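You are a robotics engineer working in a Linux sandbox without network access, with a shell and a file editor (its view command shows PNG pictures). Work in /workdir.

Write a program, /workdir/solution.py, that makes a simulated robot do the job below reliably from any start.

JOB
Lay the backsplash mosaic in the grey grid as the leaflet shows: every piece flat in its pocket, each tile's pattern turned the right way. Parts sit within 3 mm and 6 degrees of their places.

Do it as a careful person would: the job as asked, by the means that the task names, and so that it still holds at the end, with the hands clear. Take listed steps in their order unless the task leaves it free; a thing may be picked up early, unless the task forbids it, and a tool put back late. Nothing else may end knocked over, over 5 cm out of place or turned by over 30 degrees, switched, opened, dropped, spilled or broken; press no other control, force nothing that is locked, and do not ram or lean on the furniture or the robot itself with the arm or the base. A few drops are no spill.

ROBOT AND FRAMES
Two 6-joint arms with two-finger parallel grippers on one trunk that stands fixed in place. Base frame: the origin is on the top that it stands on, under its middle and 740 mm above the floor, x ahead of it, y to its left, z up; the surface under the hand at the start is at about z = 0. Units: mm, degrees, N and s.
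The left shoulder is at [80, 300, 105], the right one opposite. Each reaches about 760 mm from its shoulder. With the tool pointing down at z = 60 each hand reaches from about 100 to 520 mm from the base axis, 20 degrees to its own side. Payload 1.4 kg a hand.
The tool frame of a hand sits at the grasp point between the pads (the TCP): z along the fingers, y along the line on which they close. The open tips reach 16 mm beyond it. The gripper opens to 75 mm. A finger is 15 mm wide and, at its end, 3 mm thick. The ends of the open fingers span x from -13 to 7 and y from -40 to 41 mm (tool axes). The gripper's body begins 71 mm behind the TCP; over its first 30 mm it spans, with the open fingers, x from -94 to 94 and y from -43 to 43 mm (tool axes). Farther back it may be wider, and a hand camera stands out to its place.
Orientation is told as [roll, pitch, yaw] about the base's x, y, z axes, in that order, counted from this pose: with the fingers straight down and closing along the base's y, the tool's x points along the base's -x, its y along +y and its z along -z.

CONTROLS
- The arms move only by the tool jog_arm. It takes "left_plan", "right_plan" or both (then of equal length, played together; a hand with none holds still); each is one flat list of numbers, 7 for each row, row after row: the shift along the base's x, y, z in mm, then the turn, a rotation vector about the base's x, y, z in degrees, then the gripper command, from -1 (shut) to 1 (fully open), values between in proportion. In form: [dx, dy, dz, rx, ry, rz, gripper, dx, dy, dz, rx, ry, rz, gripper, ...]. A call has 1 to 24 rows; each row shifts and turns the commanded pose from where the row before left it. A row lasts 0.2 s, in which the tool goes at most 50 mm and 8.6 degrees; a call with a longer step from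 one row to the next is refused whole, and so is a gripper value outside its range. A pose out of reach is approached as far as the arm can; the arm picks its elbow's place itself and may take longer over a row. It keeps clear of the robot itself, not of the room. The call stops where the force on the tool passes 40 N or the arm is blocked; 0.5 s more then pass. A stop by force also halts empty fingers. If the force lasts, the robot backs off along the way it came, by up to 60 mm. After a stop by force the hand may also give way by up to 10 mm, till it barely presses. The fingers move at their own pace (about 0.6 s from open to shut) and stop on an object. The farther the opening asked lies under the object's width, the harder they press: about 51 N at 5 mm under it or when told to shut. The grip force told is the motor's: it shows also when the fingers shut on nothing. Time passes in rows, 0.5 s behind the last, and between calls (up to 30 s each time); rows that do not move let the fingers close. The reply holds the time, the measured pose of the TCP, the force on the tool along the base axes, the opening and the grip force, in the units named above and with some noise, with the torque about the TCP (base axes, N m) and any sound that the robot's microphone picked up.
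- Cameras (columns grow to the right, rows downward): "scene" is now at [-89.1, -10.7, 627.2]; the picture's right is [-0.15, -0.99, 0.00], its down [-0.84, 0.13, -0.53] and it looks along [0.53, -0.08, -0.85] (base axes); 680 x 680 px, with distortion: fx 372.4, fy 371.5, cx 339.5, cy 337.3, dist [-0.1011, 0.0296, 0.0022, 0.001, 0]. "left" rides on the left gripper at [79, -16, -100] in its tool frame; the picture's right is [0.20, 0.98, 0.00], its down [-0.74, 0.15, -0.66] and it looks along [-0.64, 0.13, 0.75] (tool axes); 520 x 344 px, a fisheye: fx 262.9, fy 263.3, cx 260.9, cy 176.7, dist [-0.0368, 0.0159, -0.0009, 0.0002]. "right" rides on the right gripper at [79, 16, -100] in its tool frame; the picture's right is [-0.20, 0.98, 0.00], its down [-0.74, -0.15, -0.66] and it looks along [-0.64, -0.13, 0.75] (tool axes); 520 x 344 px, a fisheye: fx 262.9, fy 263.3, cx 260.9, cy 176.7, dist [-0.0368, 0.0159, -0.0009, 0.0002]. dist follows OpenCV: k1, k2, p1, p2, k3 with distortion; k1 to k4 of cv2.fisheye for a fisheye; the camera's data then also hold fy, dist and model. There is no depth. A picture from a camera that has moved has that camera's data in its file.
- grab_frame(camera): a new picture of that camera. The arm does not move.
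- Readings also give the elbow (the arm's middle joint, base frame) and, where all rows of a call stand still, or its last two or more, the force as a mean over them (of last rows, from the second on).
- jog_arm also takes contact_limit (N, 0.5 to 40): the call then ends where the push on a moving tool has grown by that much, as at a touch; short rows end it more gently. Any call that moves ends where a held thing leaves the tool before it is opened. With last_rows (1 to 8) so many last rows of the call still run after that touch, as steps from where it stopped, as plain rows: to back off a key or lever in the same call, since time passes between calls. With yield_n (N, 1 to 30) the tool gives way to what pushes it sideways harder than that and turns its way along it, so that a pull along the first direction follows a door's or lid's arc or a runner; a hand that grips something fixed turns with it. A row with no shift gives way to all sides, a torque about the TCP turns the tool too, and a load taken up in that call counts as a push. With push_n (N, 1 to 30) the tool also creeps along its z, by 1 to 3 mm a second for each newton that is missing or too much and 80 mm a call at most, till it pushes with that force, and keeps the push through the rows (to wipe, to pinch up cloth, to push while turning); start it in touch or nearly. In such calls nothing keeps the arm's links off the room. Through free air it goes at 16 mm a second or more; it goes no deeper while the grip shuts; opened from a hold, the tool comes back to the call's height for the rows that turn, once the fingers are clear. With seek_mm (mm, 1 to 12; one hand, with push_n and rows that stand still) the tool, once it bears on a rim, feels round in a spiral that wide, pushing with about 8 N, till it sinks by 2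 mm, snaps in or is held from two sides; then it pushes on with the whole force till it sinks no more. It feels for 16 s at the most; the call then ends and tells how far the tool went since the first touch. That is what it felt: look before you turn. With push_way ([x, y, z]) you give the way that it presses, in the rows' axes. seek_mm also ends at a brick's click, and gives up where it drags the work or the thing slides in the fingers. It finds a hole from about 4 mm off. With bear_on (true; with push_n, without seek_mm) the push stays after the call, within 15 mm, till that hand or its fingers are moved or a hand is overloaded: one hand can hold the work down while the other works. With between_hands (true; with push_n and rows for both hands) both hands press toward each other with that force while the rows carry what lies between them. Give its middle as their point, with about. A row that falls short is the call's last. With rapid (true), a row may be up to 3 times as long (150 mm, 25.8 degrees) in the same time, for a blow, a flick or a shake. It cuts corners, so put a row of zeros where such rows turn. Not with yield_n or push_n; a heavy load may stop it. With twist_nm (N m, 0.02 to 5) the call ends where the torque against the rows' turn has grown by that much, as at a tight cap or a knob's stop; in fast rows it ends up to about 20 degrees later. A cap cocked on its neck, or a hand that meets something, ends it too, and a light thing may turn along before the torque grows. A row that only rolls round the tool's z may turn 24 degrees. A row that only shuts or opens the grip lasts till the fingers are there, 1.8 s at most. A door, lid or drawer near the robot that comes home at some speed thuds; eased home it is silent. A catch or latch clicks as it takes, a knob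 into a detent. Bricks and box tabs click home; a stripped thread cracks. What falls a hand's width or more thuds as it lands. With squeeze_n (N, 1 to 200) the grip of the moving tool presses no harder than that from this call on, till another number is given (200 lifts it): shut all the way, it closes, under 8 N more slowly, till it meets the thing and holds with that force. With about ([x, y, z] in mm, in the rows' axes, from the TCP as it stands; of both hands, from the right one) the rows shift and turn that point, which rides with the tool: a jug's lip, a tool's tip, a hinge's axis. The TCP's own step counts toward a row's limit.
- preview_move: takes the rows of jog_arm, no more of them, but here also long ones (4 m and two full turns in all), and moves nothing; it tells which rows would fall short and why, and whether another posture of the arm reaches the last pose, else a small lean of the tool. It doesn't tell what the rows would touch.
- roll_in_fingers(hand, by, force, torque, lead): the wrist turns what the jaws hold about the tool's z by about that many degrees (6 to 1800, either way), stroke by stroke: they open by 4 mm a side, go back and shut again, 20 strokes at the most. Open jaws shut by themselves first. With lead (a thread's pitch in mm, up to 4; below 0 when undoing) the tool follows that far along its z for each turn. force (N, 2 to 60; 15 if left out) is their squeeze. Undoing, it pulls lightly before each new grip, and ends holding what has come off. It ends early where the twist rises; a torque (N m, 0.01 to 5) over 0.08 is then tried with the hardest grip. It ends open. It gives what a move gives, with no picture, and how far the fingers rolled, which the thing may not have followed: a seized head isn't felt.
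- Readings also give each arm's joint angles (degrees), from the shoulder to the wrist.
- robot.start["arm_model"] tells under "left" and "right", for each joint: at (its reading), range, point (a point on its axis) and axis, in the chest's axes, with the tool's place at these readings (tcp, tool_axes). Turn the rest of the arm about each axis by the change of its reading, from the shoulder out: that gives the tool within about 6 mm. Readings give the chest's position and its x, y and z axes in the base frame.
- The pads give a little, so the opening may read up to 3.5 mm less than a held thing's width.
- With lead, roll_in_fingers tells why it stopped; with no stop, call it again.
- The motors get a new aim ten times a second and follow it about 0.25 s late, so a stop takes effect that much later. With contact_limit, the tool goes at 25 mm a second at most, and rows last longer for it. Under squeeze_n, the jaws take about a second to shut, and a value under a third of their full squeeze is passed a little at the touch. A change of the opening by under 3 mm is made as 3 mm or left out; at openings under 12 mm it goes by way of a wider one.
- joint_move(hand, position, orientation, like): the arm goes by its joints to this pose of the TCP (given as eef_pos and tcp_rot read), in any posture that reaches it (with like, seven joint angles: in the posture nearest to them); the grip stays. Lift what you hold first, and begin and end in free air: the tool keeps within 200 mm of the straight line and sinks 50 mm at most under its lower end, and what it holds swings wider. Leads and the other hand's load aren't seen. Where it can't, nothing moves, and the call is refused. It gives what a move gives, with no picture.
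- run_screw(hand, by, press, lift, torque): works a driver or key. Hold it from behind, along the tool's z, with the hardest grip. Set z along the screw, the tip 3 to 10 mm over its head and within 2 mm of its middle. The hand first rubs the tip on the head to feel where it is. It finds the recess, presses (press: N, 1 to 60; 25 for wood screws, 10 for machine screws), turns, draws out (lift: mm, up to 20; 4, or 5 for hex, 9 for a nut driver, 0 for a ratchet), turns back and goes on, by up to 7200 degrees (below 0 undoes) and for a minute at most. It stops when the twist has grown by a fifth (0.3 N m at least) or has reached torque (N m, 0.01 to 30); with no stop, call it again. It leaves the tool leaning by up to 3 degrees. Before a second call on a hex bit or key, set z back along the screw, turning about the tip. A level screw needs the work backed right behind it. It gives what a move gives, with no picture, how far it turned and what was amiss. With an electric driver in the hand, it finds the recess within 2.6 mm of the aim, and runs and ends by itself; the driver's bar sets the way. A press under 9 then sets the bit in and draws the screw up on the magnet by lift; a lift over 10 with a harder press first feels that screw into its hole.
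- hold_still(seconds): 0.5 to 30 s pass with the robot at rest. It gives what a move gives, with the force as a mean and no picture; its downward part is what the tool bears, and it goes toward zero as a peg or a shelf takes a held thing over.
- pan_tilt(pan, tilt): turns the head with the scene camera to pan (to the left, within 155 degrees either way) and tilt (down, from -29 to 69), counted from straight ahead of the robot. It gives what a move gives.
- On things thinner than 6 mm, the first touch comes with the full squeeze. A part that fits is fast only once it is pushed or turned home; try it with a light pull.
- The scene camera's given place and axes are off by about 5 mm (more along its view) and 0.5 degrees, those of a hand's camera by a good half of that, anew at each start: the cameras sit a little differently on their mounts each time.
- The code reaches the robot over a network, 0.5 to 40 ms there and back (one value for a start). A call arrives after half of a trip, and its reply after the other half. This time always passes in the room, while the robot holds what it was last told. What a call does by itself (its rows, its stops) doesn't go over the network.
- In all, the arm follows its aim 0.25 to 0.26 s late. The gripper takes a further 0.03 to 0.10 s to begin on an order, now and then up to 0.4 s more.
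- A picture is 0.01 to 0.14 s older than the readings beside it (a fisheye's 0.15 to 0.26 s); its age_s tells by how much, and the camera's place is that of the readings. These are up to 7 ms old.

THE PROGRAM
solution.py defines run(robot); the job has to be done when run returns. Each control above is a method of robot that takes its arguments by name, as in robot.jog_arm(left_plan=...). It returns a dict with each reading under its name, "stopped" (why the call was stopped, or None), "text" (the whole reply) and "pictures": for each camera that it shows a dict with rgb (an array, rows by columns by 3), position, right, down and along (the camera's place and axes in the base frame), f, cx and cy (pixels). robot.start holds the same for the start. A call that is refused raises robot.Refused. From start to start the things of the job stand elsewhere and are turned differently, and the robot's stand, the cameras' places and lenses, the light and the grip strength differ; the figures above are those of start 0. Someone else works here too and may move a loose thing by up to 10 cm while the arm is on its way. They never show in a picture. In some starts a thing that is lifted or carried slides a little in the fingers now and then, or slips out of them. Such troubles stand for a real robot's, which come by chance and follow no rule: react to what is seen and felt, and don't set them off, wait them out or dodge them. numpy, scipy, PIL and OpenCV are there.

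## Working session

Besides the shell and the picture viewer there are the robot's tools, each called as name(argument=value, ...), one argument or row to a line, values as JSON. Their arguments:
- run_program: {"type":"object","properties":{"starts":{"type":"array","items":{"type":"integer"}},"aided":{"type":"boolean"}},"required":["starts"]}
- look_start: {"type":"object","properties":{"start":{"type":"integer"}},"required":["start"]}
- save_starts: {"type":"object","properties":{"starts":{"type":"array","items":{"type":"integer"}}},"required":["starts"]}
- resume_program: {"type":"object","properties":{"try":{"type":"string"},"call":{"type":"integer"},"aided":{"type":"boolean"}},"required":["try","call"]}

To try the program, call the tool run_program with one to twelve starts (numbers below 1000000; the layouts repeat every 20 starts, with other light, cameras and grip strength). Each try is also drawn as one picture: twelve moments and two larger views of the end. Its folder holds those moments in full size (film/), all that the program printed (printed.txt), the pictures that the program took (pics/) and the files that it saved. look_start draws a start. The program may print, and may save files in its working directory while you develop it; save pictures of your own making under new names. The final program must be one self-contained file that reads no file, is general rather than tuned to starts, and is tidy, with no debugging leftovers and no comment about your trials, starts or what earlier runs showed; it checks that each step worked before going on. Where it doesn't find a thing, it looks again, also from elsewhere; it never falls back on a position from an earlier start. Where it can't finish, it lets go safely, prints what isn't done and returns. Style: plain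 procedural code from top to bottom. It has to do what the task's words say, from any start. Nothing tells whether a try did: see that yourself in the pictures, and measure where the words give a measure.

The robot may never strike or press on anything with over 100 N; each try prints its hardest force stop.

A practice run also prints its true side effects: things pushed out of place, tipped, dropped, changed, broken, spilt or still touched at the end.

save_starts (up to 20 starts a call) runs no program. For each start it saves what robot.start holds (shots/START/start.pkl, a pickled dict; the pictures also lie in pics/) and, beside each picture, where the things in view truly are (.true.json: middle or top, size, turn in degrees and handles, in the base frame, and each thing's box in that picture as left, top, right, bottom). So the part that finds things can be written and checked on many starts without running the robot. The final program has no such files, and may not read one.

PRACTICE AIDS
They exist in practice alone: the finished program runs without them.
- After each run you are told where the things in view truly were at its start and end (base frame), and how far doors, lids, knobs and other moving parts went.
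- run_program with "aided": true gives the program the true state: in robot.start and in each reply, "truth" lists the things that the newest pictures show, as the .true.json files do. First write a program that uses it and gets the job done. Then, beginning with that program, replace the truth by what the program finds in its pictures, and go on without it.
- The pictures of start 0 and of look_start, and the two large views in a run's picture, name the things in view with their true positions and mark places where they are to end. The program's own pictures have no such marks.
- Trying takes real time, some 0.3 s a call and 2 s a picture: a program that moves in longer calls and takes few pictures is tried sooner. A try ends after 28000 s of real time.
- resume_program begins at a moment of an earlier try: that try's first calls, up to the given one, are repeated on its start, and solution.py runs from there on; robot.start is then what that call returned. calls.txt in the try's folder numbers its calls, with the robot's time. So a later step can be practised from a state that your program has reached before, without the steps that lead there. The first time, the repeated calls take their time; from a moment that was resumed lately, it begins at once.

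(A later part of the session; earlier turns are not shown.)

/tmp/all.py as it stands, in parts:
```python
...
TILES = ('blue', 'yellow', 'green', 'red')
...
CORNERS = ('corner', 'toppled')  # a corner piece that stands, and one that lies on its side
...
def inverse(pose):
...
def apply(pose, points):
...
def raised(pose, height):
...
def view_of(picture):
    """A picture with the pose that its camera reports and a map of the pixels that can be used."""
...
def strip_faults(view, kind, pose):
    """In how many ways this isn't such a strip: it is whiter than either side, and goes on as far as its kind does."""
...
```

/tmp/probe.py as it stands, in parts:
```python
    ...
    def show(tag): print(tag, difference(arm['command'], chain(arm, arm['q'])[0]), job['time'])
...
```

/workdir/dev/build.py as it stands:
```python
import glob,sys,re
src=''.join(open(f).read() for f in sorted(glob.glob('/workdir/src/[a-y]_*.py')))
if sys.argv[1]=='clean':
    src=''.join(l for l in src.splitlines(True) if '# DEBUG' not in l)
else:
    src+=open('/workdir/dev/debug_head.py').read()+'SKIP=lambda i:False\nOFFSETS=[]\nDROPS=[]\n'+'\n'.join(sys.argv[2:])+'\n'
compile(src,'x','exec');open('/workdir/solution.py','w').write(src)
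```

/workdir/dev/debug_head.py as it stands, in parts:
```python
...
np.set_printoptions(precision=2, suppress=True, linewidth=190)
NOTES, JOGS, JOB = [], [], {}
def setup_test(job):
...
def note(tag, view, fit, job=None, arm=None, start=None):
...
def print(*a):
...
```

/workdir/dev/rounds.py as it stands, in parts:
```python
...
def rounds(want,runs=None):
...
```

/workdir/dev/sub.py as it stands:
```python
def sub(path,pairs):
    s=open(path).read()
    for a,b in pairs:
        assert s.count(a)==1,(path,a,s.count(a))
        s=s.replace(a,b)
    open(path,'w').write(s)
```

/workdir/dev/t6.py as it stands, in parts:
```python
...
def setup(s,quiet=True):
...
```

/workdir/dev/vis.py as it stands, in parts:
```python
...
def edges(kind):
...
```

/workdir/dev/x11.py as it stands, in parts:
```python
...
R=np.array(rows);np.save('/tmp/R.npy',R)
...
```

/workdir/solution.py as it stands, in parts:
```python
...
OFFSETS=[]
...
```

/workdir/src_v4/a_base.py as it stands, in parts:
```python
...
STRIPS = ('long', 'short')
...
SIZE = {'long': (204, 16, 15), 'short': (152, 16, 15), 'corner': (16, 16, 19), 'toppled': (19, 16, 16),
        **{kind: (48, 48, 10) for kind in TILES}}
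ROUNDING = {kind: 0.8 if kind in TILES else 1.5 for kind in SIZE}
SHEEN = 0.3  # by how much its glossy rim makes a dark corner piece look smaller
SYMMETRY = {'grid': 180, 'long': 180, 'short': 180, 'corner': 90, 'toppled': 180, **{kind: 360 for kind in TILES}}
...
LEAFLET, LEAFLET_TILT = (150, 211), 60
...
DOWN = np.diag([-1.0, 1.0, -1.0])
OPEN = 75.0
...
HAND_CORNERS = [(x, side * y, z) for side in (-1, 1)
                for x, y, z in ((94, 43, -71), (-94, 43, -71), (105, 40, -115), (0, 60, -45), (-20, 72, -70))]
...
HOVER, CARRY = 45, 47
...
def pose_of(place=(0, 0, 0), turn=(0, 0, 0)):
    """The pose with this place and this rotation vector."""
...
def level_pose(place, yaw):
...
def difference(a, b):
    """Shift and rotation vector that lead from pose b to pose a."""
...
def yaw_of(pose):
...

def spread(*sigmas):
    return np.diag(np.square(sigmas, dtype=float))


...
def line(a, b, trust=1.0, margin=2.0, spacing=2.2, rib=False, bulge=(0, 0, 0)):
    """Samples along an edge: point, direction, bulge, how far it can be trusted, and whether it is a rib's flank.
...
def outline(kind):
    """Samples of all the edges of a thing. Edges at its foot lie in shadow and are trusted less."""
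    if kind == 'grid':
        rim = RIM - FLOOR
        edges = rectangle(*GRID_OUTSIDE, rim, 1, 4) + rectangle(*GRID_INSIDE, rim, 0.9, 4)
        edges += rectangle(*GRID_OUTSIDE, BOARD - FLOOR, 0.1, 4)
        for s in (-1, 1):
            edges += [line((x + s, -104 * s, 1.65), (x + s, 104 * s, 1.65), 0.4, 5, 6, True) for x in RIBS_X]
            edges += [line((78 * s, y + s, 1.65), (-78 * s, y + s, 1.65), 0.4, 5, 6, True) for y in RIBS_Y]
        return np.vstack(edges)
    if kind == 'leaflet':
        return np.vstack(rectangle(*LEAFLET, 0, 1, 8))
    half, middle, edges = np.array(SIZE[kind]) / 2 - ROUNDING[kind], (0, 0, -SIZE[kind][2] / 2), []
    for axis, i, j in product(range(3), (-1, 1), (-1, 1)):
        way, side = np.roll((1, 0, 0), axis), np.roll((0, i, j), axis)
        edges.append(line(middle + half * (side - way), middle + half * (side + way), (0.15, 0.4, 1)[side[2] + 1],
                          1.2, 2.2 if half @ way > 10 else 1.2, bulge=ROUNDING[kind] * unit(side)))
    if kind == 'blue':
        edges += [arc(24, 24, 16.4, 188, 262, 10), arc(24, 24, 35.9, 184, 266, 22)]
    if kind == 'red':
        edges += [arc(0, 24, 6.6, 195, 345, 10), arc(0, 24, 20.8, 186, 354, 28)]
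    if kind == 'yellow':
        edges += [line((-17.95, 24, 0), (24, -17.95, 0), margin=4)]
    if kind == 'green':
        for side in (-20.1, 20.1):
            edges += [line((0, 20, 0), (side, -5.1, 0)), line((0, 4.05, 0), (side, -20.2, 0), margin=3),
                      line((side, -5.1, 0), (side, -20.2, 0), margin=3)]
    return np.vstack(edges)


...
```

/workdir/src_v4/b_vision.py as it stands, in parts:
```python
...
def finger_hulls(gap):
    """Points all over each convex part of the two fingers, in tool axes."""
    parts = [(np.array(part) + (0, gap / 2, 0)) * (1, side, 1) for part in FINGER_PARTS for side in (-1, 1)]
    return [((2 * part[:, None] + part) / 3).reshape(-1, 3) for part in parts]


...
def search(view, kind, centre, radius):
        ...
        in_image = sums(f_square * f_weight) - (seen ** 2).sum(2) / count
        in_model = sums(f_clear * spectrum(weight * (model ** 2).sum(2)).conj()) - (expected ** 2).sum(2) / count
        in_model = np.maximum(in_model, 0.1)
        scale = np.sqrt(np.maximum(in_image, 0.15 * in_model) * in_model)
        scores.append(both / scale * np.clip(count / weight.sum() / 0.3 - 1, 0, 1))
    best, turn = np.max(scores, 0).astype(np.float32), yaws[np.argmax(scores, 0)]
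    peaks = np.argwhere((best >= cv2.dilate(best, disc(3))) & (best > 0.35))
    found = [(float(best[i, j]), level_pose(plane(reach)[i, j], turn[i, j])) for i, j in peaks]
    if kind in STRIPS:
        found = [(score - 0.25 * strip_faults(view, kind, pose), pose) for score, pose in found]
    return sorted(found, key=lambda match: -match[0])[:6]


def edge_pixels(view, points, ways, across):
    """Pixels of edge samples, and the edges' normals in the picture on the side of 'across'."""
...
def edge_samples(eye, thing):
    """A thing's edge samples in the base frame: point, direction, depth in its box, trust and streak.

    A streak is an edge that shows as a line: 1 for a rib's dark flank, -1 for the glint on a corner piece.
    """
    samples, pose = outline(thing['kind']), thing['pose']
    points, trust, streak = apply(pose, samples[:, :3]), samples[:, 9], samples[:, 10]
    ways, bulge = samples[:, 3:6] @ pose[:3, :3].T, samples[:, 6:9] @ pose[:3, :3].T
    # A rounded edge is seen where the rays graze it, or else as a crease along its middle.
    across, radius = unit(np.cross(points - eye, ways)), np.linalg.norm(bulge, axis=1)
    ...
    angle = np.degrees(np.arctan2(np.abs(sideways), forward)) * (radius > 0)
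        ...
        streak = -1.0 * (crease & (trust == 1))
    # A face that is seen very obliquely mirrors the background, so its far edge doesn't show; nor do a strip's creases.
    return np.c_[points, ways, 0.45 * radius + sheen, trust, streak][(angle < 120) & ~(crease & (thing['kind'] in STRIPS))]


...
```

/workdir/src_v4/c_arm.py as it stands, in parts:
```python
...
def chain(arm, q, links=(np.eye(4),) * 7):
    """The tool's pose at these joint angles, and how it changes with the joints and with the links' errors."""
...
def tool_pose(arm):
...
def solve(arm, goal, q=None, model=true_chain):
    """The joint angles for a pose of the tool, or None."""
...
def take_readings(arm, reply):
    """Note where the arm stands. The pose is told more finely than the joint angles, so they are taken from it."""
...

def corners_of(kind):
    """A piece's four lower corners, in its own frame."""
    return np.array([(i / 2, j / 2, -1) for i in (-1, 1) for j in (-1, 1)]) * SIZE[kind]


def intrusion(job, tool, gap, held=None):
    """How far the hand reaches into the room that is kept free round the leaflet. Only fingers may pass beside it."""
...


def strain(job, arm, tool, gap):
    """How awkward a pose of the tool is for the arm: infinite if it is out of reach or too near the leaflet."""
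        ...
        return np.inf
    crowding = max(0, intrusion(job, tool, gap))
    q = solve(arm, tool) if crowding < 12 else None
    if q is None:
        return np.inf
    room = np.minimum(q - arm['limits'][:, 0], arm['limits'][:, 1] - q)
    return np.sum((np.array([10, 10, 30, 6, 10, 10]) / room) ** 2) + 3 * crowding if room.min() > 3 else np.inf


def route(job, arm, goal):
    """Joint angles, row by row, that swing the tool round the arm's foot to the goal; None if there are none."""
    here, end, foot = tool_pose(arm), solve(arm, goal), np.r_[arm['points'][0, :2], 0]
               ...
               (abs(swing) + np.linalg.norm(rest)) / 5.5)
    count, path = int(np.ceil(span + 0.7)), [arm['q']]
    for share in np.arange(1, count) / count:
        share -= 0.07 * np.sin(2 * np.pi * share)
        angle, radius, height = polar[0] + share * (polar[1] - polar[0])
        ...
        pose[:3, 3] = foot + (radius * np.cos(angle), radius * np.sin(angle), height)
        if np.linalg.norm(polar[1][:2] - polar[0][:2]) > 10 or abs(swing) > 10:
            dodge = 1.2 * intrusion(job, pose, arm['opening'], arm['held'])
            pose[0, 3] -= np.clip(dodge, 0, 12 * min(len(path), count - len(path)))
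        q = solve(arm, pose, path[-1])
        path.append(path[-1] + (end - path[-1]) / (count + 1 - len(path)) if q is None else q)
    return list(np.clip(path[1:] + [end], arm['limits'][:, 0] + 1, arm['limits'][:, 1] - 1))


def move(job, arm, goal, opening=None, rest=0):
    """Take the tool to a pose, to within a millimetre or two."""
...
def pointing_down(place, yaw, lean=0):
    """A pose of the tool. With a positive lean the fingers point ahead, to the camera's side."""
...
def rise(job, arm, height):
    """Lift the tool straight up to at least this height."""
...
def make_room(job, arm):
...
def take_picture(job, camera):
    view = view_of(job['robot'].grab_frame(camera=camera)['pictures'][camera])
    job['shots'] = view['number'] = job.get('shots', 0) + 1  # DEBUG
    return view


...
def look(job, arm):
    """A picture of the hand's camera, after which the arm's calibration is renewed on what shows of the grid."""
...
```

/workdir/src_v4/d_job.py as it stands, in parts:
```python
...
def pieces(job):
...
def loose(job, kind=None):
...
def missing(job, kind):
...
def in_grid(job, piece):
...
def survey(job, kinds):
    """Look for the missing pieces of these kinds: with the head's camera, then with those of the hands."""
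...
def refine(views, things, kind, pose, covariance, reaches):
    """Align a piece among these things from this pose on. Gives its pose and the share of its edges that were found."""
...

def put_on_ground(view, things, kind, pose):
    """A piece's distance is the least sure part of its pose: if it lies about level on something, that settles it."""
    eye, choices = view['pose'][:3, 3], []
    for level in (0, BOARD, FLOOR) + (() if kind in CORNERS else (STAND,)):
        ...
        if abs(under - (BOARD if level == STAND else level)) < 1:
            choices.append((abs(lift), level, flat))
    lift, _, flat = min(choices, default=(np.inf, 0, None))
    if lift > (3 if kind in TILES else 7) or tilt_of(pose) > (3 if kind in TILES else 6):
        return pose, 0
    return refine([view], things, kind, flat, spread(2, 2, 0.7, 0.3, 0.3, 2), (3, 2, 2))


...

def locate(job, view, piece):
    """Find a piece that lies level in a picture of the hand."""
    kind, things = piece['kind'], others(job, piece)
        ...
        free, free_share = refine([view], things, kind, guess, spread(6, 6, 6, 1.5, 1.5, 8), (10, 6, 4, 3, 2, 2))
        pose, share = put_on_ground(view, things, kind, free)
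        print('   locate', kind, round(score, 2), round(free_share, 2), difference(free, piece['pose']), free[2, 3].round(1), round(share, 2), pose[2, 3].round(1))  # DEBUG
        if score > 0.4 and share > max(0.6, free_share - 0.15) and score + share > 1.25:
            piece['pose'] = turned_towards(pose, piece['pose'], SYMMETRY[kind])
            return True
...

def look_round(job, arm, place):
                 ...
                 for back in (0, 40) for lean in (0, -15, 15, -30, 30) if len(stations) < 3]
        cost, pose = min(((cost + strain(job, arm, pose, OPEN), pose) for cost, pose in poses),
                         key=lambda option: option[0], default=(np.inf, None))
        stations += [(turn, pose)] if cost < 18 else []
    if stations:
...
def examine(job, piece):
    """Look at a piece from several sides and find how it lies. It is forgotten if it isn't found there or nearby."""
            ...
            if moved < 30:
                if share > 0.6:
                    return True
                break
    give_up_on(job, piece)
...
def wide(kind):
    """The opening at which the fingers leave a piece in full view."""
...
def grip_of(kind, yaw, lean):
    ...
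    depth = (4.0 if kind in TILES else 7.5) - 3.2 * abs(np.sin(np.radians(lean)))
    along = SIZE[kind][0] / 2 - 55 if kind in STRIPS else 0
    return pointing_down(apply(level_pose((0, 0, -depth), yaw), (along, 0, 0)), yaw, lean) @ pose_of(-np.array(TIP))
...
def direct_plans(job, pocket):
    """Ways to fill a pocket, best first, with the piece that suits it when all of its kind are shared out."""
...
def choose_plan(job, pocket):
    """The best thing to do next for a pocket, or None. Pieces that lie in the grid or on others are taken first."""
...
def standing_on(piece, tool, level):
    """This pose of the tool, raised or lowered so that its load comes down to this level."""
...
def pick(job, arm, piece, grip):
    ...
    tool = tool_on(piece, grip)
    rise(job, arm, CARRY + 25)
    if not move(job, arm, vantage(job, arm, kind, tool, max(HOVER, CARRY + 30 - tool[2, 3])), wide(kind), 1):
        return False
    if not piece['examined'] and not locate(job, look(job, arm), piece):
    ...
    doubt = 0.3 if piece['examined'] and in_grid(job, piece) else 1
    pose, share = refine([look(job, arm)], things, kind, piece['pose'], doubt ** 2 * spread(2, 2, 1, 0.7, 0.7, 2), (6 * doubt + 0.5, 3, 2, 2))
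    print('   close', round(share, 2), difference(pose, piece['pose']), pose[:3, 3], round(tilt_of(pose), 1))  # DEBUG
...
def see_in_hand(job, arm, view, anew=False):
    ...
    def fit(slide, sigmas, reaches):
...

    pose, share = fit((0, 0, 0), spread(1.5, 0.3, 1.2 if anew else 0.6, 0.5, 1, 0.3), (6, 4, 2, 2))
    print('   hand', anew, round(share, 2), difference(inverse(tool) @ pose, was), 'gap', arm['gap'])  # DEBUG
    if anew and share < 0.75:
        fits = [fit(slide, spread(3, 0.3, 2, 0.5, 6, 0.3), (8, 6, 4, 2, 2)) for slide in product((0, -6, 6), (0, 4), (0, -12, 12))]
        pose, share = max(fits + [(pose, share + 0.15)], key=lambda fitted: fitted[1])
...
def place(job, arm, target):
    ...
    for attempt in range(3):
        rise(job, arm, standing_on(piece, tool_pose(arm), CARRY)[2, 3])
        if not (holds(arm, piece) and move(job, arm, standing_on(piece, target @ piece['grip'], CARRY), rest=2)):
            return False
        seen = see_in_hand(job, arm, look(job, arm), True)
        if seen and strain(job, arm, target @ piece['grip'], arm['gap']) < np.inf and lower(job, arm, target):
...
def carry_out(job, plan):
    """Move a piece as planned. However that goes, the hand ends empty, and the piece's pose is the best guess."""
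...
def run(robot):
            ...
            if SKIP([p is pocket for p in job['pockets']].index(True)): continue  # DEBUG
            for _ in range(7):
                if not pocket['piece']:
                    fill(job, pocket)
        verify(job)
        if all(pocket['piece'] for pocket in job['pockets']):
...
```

```bash
cd /workdir && cat >> dev/x11.py <<'E'
body=np.array(['body' in t for q,t in P]);other=np.array(['fall short' in t and 'body' not in t for q,t in P])
print('limits',a['limits'].T)
for q,t in [p for p,o in zip(P,other) if o][:3]:print(q,t[:200])
ok=~other
for name,k,edges in(('shoulder',1,range(0,150,10)),('elbow',5,range(122,160,2)),('radius',9,range(90,210,10))):
    print(name,[(e,int(((R[:,k]>=e)&(R[:,k]<e+edges.step)&body).sum()),int(((R[:,k]>=e)&(R[:,k]<e+edges.step)&ok).sum())) for e in edges])
for r in R[body&((R[:,5]<137)|(R[:,1]>55))]:print(r)
E
python3 dev/x11.py | tail -n +5
```

```text
limits [[-148.  -88.   14.  -88.    2. -118.]
 [ 173.  118.  175.   88.  178.  118.]]
[ 39.01   7.84 114.25  82.13  79.98  21.15] right hand would fall short: row 5, 6, 7, 8, 9 (row 5: joint 4 at its end (1 is at the shoulder); short by 6.0 mm and 1.0 degrees; another posture of the arm reaches the last pose)
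[ 16.18  -1.27 111.72  75.3   96.97 -50.26] right hand would fall short: row 8 (row 8: joint 4 at its end (1 is at the shoulder); short by 4.0 mm and 3.0 degrees; another posture of the arm reaches the last pose)
[ 40.81 -33.39 131.63  81.47 113.67  89.31] right hand would fall short: row 6, 7, 8 (row 6: joint 4 at its end (1 is at the shoulder); short by 10.0 mm and 3.0 degrees; another posture of the arm reaches the last pose)
shoulder [(0, 6, 8), (10, 22, 26), (20, 3, 13), (30, 19, 33), (40, 5, 15), (50, 5, 26), (60, 3, 24), (70, 1, 33), (80, 0, 38), (90, 1, 28), (100, 0, 26), (110, 0, 22), (120, 0, 20), (130, 0, 17), (140, 0, 15)]
elbow [(122, 0, 24), (124, 0, 29), (126, 0, 15), (128, 0, 21), (130, 0, 28), (132, 0, 31), (134, 2, 29), (136, 4, 30), (138, 9, 19), (140, 11, 29), (142, 9, 14), (144, 7, 13), (146, 4, 6), (148, 4, 5), (150, 5, 9), (152, 3, 3), (154, 3, 4), (156, 1, 1), (158, 3, 3)]
radius [(90, 12, 16), (100, 15, 26), (110, 12, 19), (120, 10, 22), (130, 7, 29), (140, 5, 35), (150, 0, 24), (160, 1, 31), (170, 2, 28), (180, 1, 35), (190, 0, 26), (200, 0, 13)]
[  1.    71.5  340.59 -61.69 -31.43 148.43  65.04  61.15  85.77 147.86]
[  1.     9.22 292.16  -5.68 -33.09 136.93  70.07  87.27 -24.12  94.49]
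[  1.   300.85  54.06  95.69  34.5   84.7   73.04 116.58 -64.13 363.59]
[  1.    10.43 258.51  21.06 -15.3  135.76  65.29  92.07 -19.66 108.69]
[  1.    58.51 353.49 -70.32 -29.32 146.06  66.07  73.24  80.34 132.02]
[   1.     63.66  306.09    2.72  -32.21  147.32   61.77  101.02 -105.85  149.59]
[  1.    97.25 127.66  89.39 -26.52 152.13  51.99 119.23 -94.91 178.16]
[   1.     62.17  305.24   -9.35  -30.85  141.62   71.12   85.06 -111.11  126.46]
[  1.    67.1  241.69  33.63 -32.32 148.55  62.86  97.36 -97.04 129.01]
[  1.    37.2  157.65  59.48  -1.88 134.08  69.28  94.39 -11.    95.11]
```

```bash
cd /workdir && python3 - <<'E'
import sys;sys.path.insert(0,'dev')
from sub import sub
sub('src/a_base.py',[
("""    half, middle, edges = np.array(SIZE[kind]) / 2 - ROUNDING[kind], (0, 0, -SIZE[kind][2] / 2), []
""","""    if kind in STRIPS:
        x, y, z = np.array(SIZE[kind]) * (0.5, 0.5, 0) - STRIP_RIM
        return np.vstack([line((s * x, -y, z), (s * x, y, z), 1, 2.5, 1) for s in (-1, 1)]
                         + [line((-x, s * y, z), (x, s * y, z), 1, 4, 3.5) for s in (-1, 1)])
    half, middle, edges = np.array(SIZE[kind]) / 2 - ROUNDING[kind], (0, 0, -SIZE[kind][2] / 2), []
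"""),
("SHEEN = 0.3 ","STRIP_RIM = np.array([0.3, 0.3, 1.4])  # how far in and down from its edges a strip's bright top seems to end\nSHEEN = 0.3 "),
])
sub('src/b_vision.py',[
("""    # A face that is seen very obliquely mirrors the background, so its far edge doesn't show; nor do a strip's creases.
    return np.c_[points, ways, 0.45 * radius + sheen, trust, streak][(angle < 120) & ~(crease & (thing['kind'] in STRIPS))]
""","""    depth = 0.45 * radius + sheen + np.linalg.norm(STRIP_RIM) * (thing['kind'] in STRIPS)
    # A face that is seen very obliquely mirrors the background, so its far edge doesn't show.
    return np.c_[points, ways, depth, trust, streak][angle < 120]
"""),
])
sub('src/c_arm.py',[
("""def corners_of(kind):
""","""def anchor(job, arm):
    \"\"\"Command the present aim outright. Jogs only add up, and each one that ends early leaves a little doubt.\"\"\"
    pose = chain(arm, arm['aim'])[0]
    turn = Rotation.from_matrix(pose[:3, :3] @ DOWN).as_euler('xyz', degrees=True)
    try:
        reply = job['robot'].joint_move(hand=arm['name'], position=pose[:3, 3].tolist(), orientation=turn.tolist(),
                                        like=np.insert(arm['aim'], 2, 0).tolist())
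    except job['robot'].Refused:
        print('   ANCHOR REFUSED')  # DEBUG
        return
    take_readings(arm, reply)
    arm['command'] = pose


def corners_of(kind):
"""),
("""    crowding = max(0, intrusion(job, tool, gap))
    q = solve(arm, tool) if crowding < 12 else None
""","""    crowding = intrusion(job, tool, gap)
    q = solve(arm, tool) if crowding < 8 else None
"""),
("""    return np.sum((np.array([10, 10, 30, 6, 10, 10]) / room) ** 2) + 3 * crowding if room.min() > 3 else np.inf
""","""    if room.min() < 3:
        return np.inf
    # With the elbow sharply bent, the hand comes near the arm's foot.
    nearness = np.maximum([q[2] - 132, crowding + 12, crowding], 0) @ (0.5, 0.3, 3)
    return np.sum((np.array([10, 10, 30, 6, 10, 10]) / room) ** 2) + nearness
"""),
("""    count, path = int(np.ceil(span + 0.7)), [arm['q']]
    for share in np.arange(1, count) / count:
""","""    poses, path = [], [arm['q']]
    for share in np.linspace(0, 1, int(span + 2.7)):
"""),
("""        if np.linalg.norm(polar[1][:2] - polar[0][:2]) > 10 or abs(swing) > 10:
            dodge = 1.2 * intrusion(job, pose, arm['opening'], arm['held'])
            pose[0, 3] -= np.clip(dodge, 0, 12 * min(len(path), count - len(path)))
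        q = solve(arm, pose, path[-1])
        path.append(path[-1] + (end - path[-1]) / (count + 1 - len(path)) if q is None else q)
""","""        poses.append(pose)
    if min(here[2, 3], goal[2, 3]) > 58 and (np.linalg.norm((goal - here)[:2, 3]) > 30 or abs(swing) > 10):
        poses = clear_of_leaflet(job, arm, poses)
    for pose in poses[1:-1]:
        q = solve(arm, pose, path[-1])
        path.append(path[-1] + (end - path[-1]) / (len(poses) - len(path)) if q is None else q)
"""),
("""def route(job, arm, goal):
""","""def clear_of_leaflet(job, arm, poses):
    \"\"\"These poses drawn back from the leaflet, with more at either end so that the hand backs away before it swings.\"\"\"
    needed = np.array([1.2 * intrusion(job, pose, arm['opening'], arm['held']) + 20 for pose in poses]).clip(0, 120)
    rows = np.arange(len(poses))
    backs = (needed - 8 * np.abs(rows - rows[:, None])).max(1)
    steps = [(poses[0], back) for back in np.arange(0, backs[0], 10)] + list(zip(poses, backs))
    steps += [(poses[-1], back) for back in np.arange(0, backs[-1], 8)[::-1]]
    return [pose_of((-back, 0, 0)) @ pose for pose, back in steps]


def route(job, arm, goal):
"""),
])
sub('src/d_job.py',[
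("""The tips take only its top, and a strip so that one end stays in view.\"\"\"""","""The tips take only its top, and a strip so that an end lies under the camera.\"\"\""""),
("along = SIZE[kind][0] / 2 - 55 if","along = 60 - SIZE[kind][0] / 2 if"),
("""    rise(job, arm, CARRY + 25)
""","""    rise(job, arm, CARRY + 25)
    anchor(job, arm)
"""),
("""        rise(job, arm, standing_on(piece, tool_pose(arm), CARRY)[2, 3])
""","""        rise(job, arm, standing_on(piece, tool_pose(arm), CARRY)[2, 3])
        if attempt:
            anchor(job, arm)
"""),
("""        cost, pose = min(((cost + strain(job, arm, pose, OPEN), pose) for cost, pose in poses),
                         key=lambda option: option[0], default=(np.inf, None))
""","""        cost, pose = min(((cost + strain(job, arm, pose, OPEN), pose) for cost, pose in poses
                          if intrusion(job, pose, OPEN) < -8), key=lambda option: option[0], default=(np.inf, None))
"""),
])
E
cat > dev/x12.py <<'E'
import sys;sys.path.insert(0,'dev')
from rounds import *
import itertools
for c in rounds(lambda l,k:k in STRIPS):
    kind=c['kind'];z=31 if c['label']=='placed' else 34;V=c['views']
    p=level_pose(np.r_[c['pose'][:2,3],z],yaw_of(c['pose']))
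    q,sh,f=fit(V,c['things'],kind,p,spread(4,4,4,3,3,3),(8,5,3,2,2));out=[]
    for v in V:
        r,s,_=fit([v],c['things'],kind,q,spread(6,6,6,.3,.3,3),(4,3,2,2));out.append(r[2,3]-q[2,3])
    print(c['name'],c['label'],kind,round(sh,2),difference(q,p),np.array(out).round(1))
E
python3 dev/x12.py
```

```text
21:116 loose short 0.85 [-0.77  0.2   0.16  0.13 -0.   -0.2 ] [ 0.3  0.7 -0.3  0.9 -0.9  0.1]
21:126 placed short 0.98 [ 0.22  0.71 -0.04 -0.7   0.01 -0.01] [ 0.1 -1.7 -0.1 -0.  -0.  -1.9]
21:133 loose short 0.77 [ 0.    0.45  1.35  3.    0.62 -0.15] [-6.9  4.9  0.2 -0.  -5.2  4.9]
21:144 placed short 0.88 [-1.92 -0.24  2.02 -0.07  1.66  0.19] [-1.4  0.1 -2.6 -1.2 -1.1 -1.5 -0. ]
21:152 loose long 0.87 [-0.17 -0.3  -0.57  0.1  -0.05  0.04] [ 1.1  0.1 -1.9  8.3  0.5  0.4]
21:165 placed long 0.91 [-0.12  2.59  2.12  1.08 -0.89  0.18] [-0.1  0.1 -0.6 -1.5  0.4  7. ]
25:115 loose short 0.93 [-0.42  0.33 -0.05  0.41  0.    0.02] [-1.2  0.2  0.2  6.3 -0.1 -0.1]
25:125 placed short 0.97 [ 0.27 -0.17 -0.02 -1.41  0.02 -0.2 ] [-1.3 -0.1 -0.1  0.1 -2.2]
25:131 loose short 0.83 [ 0.21 -0.2  -0.07  0.46  0.24  0.1 ] [-0.9 -0.5  1.7  0.7 -0.2 -0.7]
25:142 placed short 0.96 [-0.08 -0.45 -0.21  0.91 -0.06 -0.01] [ 0.  -0.4 -0.4 -1.3  0.1  0.1]
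25:149 loose long 0.79 [-4.61 -0.28  0.13  0.31  0.12  0.12] [-0.1 -4.1  2.5 -0.4 -0.1 -3.7]
25:160 placed long 0.94 [-0.51 -2.29  1.98 -1.23 -0.08 -0.45] [-3.7 -0.4 -1.   0.2 -2.4  1.7]
25:167 loose long 0.79 [-5.52 -0.2  -0.21  1.36  0.12 -0.28] [ 5.7  0.2 -2.3  0.2 -0.2  0.7  1.6]
25:179 placed long 0.92 [-0.14  4.21  2.33  1.16 -0.15 -0.21] [-0.1  0.   0.8 -0.3  0.  -2.4]
40:144 loose short 0.85 [-0.17 -0.1   0.11 -0.18  0.13  0.11] [-0.7  0.4  0.2  1.9 -0.1  0.5  4.3]
40:156 placed short 0.99 [-0.15 -0.09  0.04 -1.1   0.12 -0.14] [ 1.2 -0.4  0.  -0.   0.  -0.4]
40:163 loose short 0.92 [-1.42  0.06 -0.05 -0.84 -0.    0.09] [-0.3 -0.7  3.8  1.  -0.3  0. ]
40:177 placed short 1.0 [-0.33  0.33 -0.09 -0.25 -0.04  0.22] [ 1.2 -0.1 -0.2 -0.4  0.3  0.1]
40:184 loose long 0.79 [-1.38  0.03 -0.11 -0.33  0.26  0.19] [-0.  -3.3  4.1  0.8  0.2 -2.4]
40:195 placed long 0.97 [ 0.69 -0.24 -0.29 -0.04  1.59 -0.07] [-0.  -0.6 -0.5  0.6 -1.1  1.2]
40:202 loose long 0.73 [-1.9  -0.24 -0.04  0.85 -0.08  0.35] [ 5.   0.4 -0.3  4.9 -1.8  0.6 13.6]
43:124 loose short 0.77 [-0.73  0.02 -0.13  0.41 -0.23  0.14] [ 1.4  0.9  0.4  1.9 -0.6  0.2]
43:134 placed short 0.98 [-0.16  0.16  0.02 -0.71 -0.11 -0.2 ] [ 0.4 -0.8 -0.1 -0.4  0.1 -2.5]
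43:141 loose short 0.93 [-1.18 -0.09 -0.25 -1.4   0.1  -0.  ] [-0.1 -0.6  0.2 -1.4 -0.1 -1.5 -0.3]
43:152 placed short 0.96 [-0.4   0.4  -0.22  0.59 -0.09 -0.01] [ 0.1 -0.4 -0.3  0.1 -0.6  0.1]
43:159 loose long 0.92 [-1.18 -0.4   0.16  1.32 -0.03  0.3 ] [-0.3  0.2 -2.1  4.4 -0.7 -0.3  3. ]
43:172 placed long 0.92 [-0.6   3.71  2.15  1.19 -1.36  0.64] [-0.2 -6.7 -1.9  0.5  0.1 -0.6]
```

```bash
cd /workdir && python3 - <<'E'
import sys;sys.path.insert(0,'dev')
from sub import sub
sub('src/d_job.py',[
('''def put_on_ground(view, things, kind, pose):
    """A piece's distance is the least sure part of its pose: if it lies about level on something, that settles it."""
''','''def put_on_ground(view, things, kind, pose, height):
    """A piece's distance is the least sure part of its pose: if it lies about level on something, that settles it.

    In doubt, it is still at the height at which it was last seen.
    """
'''),
("""            choices.append((abs(lift), level, flat))
    lift, _, flat = min(choices, default=(np.inf, 0, None))
""","""            choices.append((abs(lift) + 0.4 * abs(flat[2, 3] - height), abs(lift), level, flat))
    _, lift, _, flat = min(choices, default=(0, np.inf, 0, None))
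"""),
("refine([view], things, kind, flat, spread(2, 2, 0.7, 0.3, 0.3, 2), (3, 2, 2))","refine([view], things, kind, flat, spread(2, 2, 0.7 if kind in TILES else 0.2, 0.3, 0.3, 2), (3, 2, 2))"),
("pose, share = put_on_ground(view, things, kind, free)","pose, share = put_on_ground(view, things, kind, free, piece['pose'][2, 3])"),
("""        if score > 0.4 and share > max(0.6, free_share - 0.15) and score + share > 1.25:
""","""        if (score > 0.4 and share > max(0.6, free_share - 0.15) and score + share > 1.25
                and not mistaken(job, [view], dict(piece, pose=pose))):
"""),
('''def locate(job, view, piece):
''','''def mistaken(job, views, piece):
    """Whether the pictures show that what was taken for a strip of one length is something else."""
    if piece['kind'] not in STRIPS or in_grid(job, piece):
        return False
    print('   faults', [strip_faults(view, piece['kind'], piece['pose']) for view in views])  # DEBUG
    return np.mean([strip_faults(view, piece['kind'], piece['pose']) >= 1 for view in views]) > 0.5


def locate(job, view, piece):
'''),
("""                if share > 0.6:
                    return True
""","""                if share > 0.6 and not mistaken(job, views, piece):
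                    return True
"""),
("""doubt ** 2 * spread(2, 2, 1, 0.7, 0.7, 2), (6 * doubt + 0.5, 3, 2, 2))""","""doubt ** 2 * spread(2, 2, 1 if kind in TILES else 0.2, 0.5, 0.5, 2), (6 * doubt + 0.5, 3, 2, 2))"""),
("""    pose, share = fit((0, 0, 0), spread(1.5, 0.3, 1.2 if anew else 0.6, 0.5, 1, 0.3), (6, 4, 2, 2))
""","""    depth = (1.2 if anew else 0.6) if piece['kind'] in TILES else 0.2
    pose, share = fit((0, 0, 0), spread(1.5, 0.3, depth, 0.5, 1, 0.3), (6, 4, 2, 2))
"""),
("""    if anew and share < 0.75:
""","""    if anew and share < 0.75 and piece['kind'] not in CORNERS:
"""),
])
E
cat > dev/t7b.py <<'E'
import sys;sys.path.insert(0,'dev')
from t6 import *
for s in map(int,sys.argv[1:]):
    job=setup(s);out=[];G=job['things'][0]['pose']
    for i,p in enumerate(job['pockets']):
        if not loose(job,p['kind']):out.append('none');continue
        pl=direct_plans(job,p)
        if not pl:out.append('NOPLAN '+p['kind']+str([apply(inverse(G),x['pose'][:3,3])[:2].round() for x in loose(job,p['kind'])]));continue
        pl=pl[0];pc=pl['piece'];t=pc['pose']@pl['grip'];k=pc['kind']
        w=[max(intrusion(job,raised(T,h),g) for h,g in((0,30),(14,wide(k)),(45,wide(k)))) for T in(t,pl['end'])]
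        if i>11 or max(w)>-5:out.append('%s%d:%.0f(%.0f,%.0f)'%(pl['tag'][0][0],pl['tag'][1],pl['tag'][3],max(w[0],-20),max(w[1],-20)))
        pc['pose']=pl['target'];pc['pocket']=p;p['piece']=pc
    print(s,' '.join(out).replace('-20','.'),flush=True)
E
(python3 dev/t7b.py 0 1 2 3 4 5 6 7 8 9 > /tmp/o1 &  python3 dev/t7b.py 10 11 12 13 14 15 16 17 18 19 > /tmp/o2; wait); cat /tmp/o1 /tmp/o2
```

```text
0 l0:2(.,.) none l-7:6(.,.) none l0:20(.,.) r-22:16(-6,.) l0:3(.,.) r0:2(.,.)
1 none r7:9(-3,.) none l0:3(.,.) none l-22:25(.,.) none r-22:21(-13,.) r0:9(-15,.) l0:8(.,.) r7:6(-11,.)
2 l0:3(.,.) none l-22:19(.,.) none l-22:93(2,.) r-30:71(-7,.) r-22:51(.,.) l-30:39(6,.)
3 l0:3(.,.) none l-14:15(.,.) none l-7:26(.,.) r-22:22(1,.) l0:5(.,.) r7:4(-9,.)
4 l0:3(.,.) none l-30:37(.,.) none r-7:13(-14,.) r-7:9(-14,.) l-7:6(-16,.) r7:4(-18,.)
5 l0:3(.,.) none l-22:22(.,.) none l-14:16(.,.) r0:7(-13,.) l-7:5(-16,.) r0:2(-18,.)
6 l0:3(.,.) none l-14:14(.,.) none l-7:12(.,.) r0:7(.,.) l0:6(.,.) r7:4(-5,.)
7 l0:3(.,.) none l-14:14(.,.) none l-14:16(-16,.) r0:8(.,.) l-7:7(-4,.) r7:3(-14,.)
8 l0:3(.,.) none l-22:20(.,.) none l-14:13(.,.) r0:6(.,.) l0:4(-13,.) r0:2(.,.)
9 l0:2(.,.) none l-7:6(.,.) none l0:11(.,.) r0:7(.,.) l7:6(-12,.) r0:2(-11,.)
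10 l0:3(.,.) none l-22:21(.,.) none l-22:317(.,.) r0:303(.,.) r0:302(.,.) NOPLAN corner[array([194., 212.])]
11 none none l0:3(.,.) none l-22:27(.,.) none r-7:15(-13,.) r0:11(.,.) l0:10(-9,.) r7:8(.,.)
12 l0:3(.,.) none l-22:19(.,.) none l-14:15(.,.) r0:6(.,.) l-7:5(-18,.) r0:2(-13,.)
13 l0:2(.,.) none l-7:7(.,.) none l0:9(-10,.) r0:5(.,.) l0:3(.,.) r0:2(-17,.)
14 l0:3(.,.) none l-14:15(.,.) none l-7:11(-18,.) r0:6(-13,.) l0:5(-9,.) r7:3(.,.)
15 l0:3(.,.) none l-30:34(.,.) none l-22:22(.,.) r-7:8(-16,.) l0:6(-16,.) r0:2(.,.)
16 l0:3(.,.) none l-30:33(.,.) none l-14:18(.,.) r-7:9(-16,.) l-7:6(-11,.) r0:2(.,.)
17 l0:3(.,.) none l-22:20(.,.) none l-14:35(.,.) r0:26(-16,.) l-7:24(.,.) l-30:22(-5,.)
18 l0:3(.,.) none l-30:34(.,.) none l-22:25(-7,.) r-7:11(-16,.) l-14:8(.,.) r0:2(-14,.)
19 l0:3(.,.) none l-22:27(.,.) none r-14:14(.,.) r0:7(-12,.) l0:5(.,.) r7:4(-16,.)
```

```bash
cd /workdir && python3 - <<'E'
import sys;sys.path.insert(0,'dev')
from sub import sub
s=open('src/c_arm.py').read()
a=s.index('def intrusion(');b=s.index('def strain(')
s=s[:a]+'''def intrusion(job, tool, gap):
    """How far the hand reaches into the room that is kept free before the leaflet and beside it."""
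    if len(job['things']) < 2:
        return -np.inf
    depths = []
    for points, before, beside in ((filled(HAND_CORNERS, 7), 8, 14), (np.vstack(finger_hulls(gap)), 4, 4)):
        _, y, z = apply(inverse(job['things'][1]['pose']) @ tool, points).T
        depths.append(np.minimum(before - z, np.maximum(beside + LEAFLET[1] - np.abs(y), -40 - z)).max())
    return max(depths)


'''+s[b:]
open('src/c_arm.py','w').write(s)
sub('src/c_arm.py',[
("""    needed = np.array([1.2 * intrusion(job, pose, arm['opening'], arm['held']) + 20 for pose in poses]).clip(0, 120)
""","""    points, held = np.vstack([HAND_CORNERS, *finger_hulls(arm['opening'])]), arm['held']
    if held:
        points = np.vstack([points, apply(inverse(held['grip']), corners_of(held['kind']))])
    to_leaflet = inverse(job['things'][1]['pose'])
    needed = np.clip([28 - 1.2 * apply(to_leaflet @ pose, points)[:, 2].min() for pose in poses], 0, 120)
"""),
("""    if min(here[2, 3], goal[2, 3]) > 58 and (np.linalg.norm((goal - here)[:2, 3]) > 30 or abs(swing) > 10):
""","""    wide_move = np.linalg.norm((goal - here)[:2, 3]) > 30 or abs(swing) > 10
    if job['things'] and wide_move and min(here[2, 3], goal[2, 3]) > 58:
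"""),
("crowding < 8 else None","crowding < 6 else None"),
])
sub('src/b_vision.py',[
("    return [((2 * part[:, None] + part) / 3).reshape(-1, 3) for part in parts]\n","    return [filled(part, 3) for part in parts]\n"),
])
sub('src/a_base.py',[
("def spread(*sigmas):",'''def filled(corners, steps):
    """Points along all the lines between these corners."""
    corners = np.array(corners, float)
    return np.vstack([(corners[:, None] * (steps - k) + corners * k).reshape(-1, 3) / steps for k in range(1, steps // 2 + 1)])


def spread(*sigmas):'''),
])
E
(python3 dev/t7b.py 0 2 3 > /tmp/o1 &  python3 dev/t7b.py 10 17 18 > /tmp/o2; wait); cat /tmp/o1 /tmp/o2
```

```text
0 l0:2(.,.) none l-7:6(.,.) none l0:20(.,.) r0:16(.,.) l0:14(.,.) r14:13(0,.)
2 l0:3(.,.) none l-22:19(.,.) none l-22:51(-1,.) r-22:31(.,.) l-14:19(-7,.) r22:12(-13,.)
3 l0:3(.,.) none l-14:15(.,.) none l-7:24(.,.) r-22:19(-1,.) l0:5(.,.) r7:4(-9,.)
10 l0:3(.,.) none l-22:21(.,.) none l-30:44(2,.) r0:15(.,.) l-22:13(.,.) r0:2(.,.)
17 l0:3(.,.) none l-22:20(.,.) none l-14:25(-18,.) r-22:17(.,.) l-7:5(.,.) r0:2(-19,.)
18 l0:3(.,.) none l-30:34(.,.) none l-14:17(.,.) r-7:9(-16,.) l-7:6(.,.) r0:2(-14,.)
```

```bash
cd /workdir && python3 - <<'E'
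import sys;sys.path.insert(0,'dev')
from sub import sub
sub('src/c_arm.py',[
("""    view = view_of(job['robot'].grab_frame(camera=camera)['pictures'][camera])
""","""    reply = job['robot'].grab_frame(camera=camera)
    view = view_of(reply['pictures'][camera])
    view['truth'] = job['truth'] = reply.get('truth')  # DEBUG
"""),])
sub('src/d_job.py',[("""            for _ in range(7):
                if not pocket['piece']:
""","""            for _ in range(7):
                if _ >= ATTEMPTS: break  # DEBUG
                if not pocket['piece']:
""")])
sub('dev/debug_head.py',[("NOTES, JOGS, JOB = [], [], {}","NOTES, JOGS, JOB, ATTEMPTS = [], [], {}, 7")])
E
cat > dev/data2.py <<'E'
ATTEMPTS = 3
def true_of(views, place):
    for view in views[::-1]:
        T = view.get('truth') or []
        T = T.get('things', []) if isinstance(T, dict) else T
        for t in T:
            if t['name'] == 'corner tile' and np.hypot(*(np.array(t['centre'][:2]) - place[:2])) < 25:
                return t
def all_round(job, arm, piece, label):
    place, views = piece['pose'][:3, 3], []
    rise(job, arm, 64)
    for yaw in range(-180, 180, 60):
        poses = [(back / 10 + abs(lean) / 10, pointing_down(np.r_[place[0] - back, place[1], 66], yaw + RNG.uniform(-20, 20), lean)) for back in (0, 40) for lean in (0, -15, 15, -30, 30)]
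        cost, pose = min(((cost + strain(job, arm, pose, OPEN) + 99 * (intrusion(job, pose, OPEN) > -8), pose) for cost, pose in poses), key=lambda o: o[0])
        if cost < 15:
            views.append((solve(arm, pose)[5], pose))
    views = [look(job, arm) for _, pose in sorted(views, key=lambda v: v[0]) if move(job, arm, pose, OPEN, 2)]
    if views:
        note('round', views, None, job, arm, start=piece['pose']); NOTES[-1].update(label=label, index=[t is piece for t in job['things']].index(True))
    t = true_of(views, place)
    print('  ROUND', label, [v['number'] for v in views], t and (t['centre'], t['yaw'], t['tilt'], t['foot_top_z']), piece['pose'][:2, 3])
    return t
RNG = np.random.default_rng(int(time.time()))
_fill = fill
def fill(job, pocket, offset=None):
    if pocket['kind'] != 'corner':
        return _fill(job, pocket)
    if missing(job, 'corner'):
        survey(job, ['corner'])
    plan = choose_plan(job, pocket)
    if not plan:
        print('NO PLAN'); return
    arm, piece = plan['arm'], plan['piece']
    print(pocket['name'], plan['tag'], piece['pose'][:2, 3].round(), 't', job['time'], '#', job['shots'], 'offset', offset)
    OFFSETS[:] = [offset] if offset is not None else []
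    carry_out(job, plan); OFFSETS[:] = []
    if plan['target'] is not None and np.linalg.norm((piece['pose'] - pocket['pose'])[:2, 3]) < 3 and arm['gap'] > 10:
        t = all_round(job, arm, piece, 'placed')
        if t is None or t['tilt'] < 25:
            if t:
                piece['pose'] = level_pose(np.r_[np.array(t['centre'][:2]) + SHIFT(job), t['foot_top_z'][1] - (t['tilt'] > 3)], yaw_of(piece['pose']))
            piece['examined'] = True
            if t is None or t['tilt'] < 3:
                piece['pocket'], pocket['piece'] = pocket, piece
            return
    examine(job, piece)
def SHIFT(job):
    g = job['things'][0]['pose'][:2, 3]
    return g - (min((285, 335), key=lambda x: abs(x - g[0])), min((-65, -115, -165), key=lambda y: abs(y - g[1])))
def verify(job):
    corners = job['pockets'][16:]
    for k in range(14):
        pocket = corners[k % 4]
        if pocket['piece']:
            pocket['piece']['pocket'] = None; pocket['piece']['tried'] = []; pocket['piece'] = None
        size, angle = RNG.uniform(2.2, 3.3), RNG.uniform(0, 6.283)
        way = np.array([np.cos(angle), np.sin(angle), 0])
        fill(job, pocket, size * way / np.abs(way).max())
        if not pocket['piece'] and k > 9 or any(p['kind'] == 'toppled' for p in pieces(job)):
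            fill(job, pocket)
    make_room(job, None); take_picture(job, 'scene'); raise SystemExit
E
python3 dev/build.py debug "$(cat dev/data2.py)"
```

```text
(no output)
```

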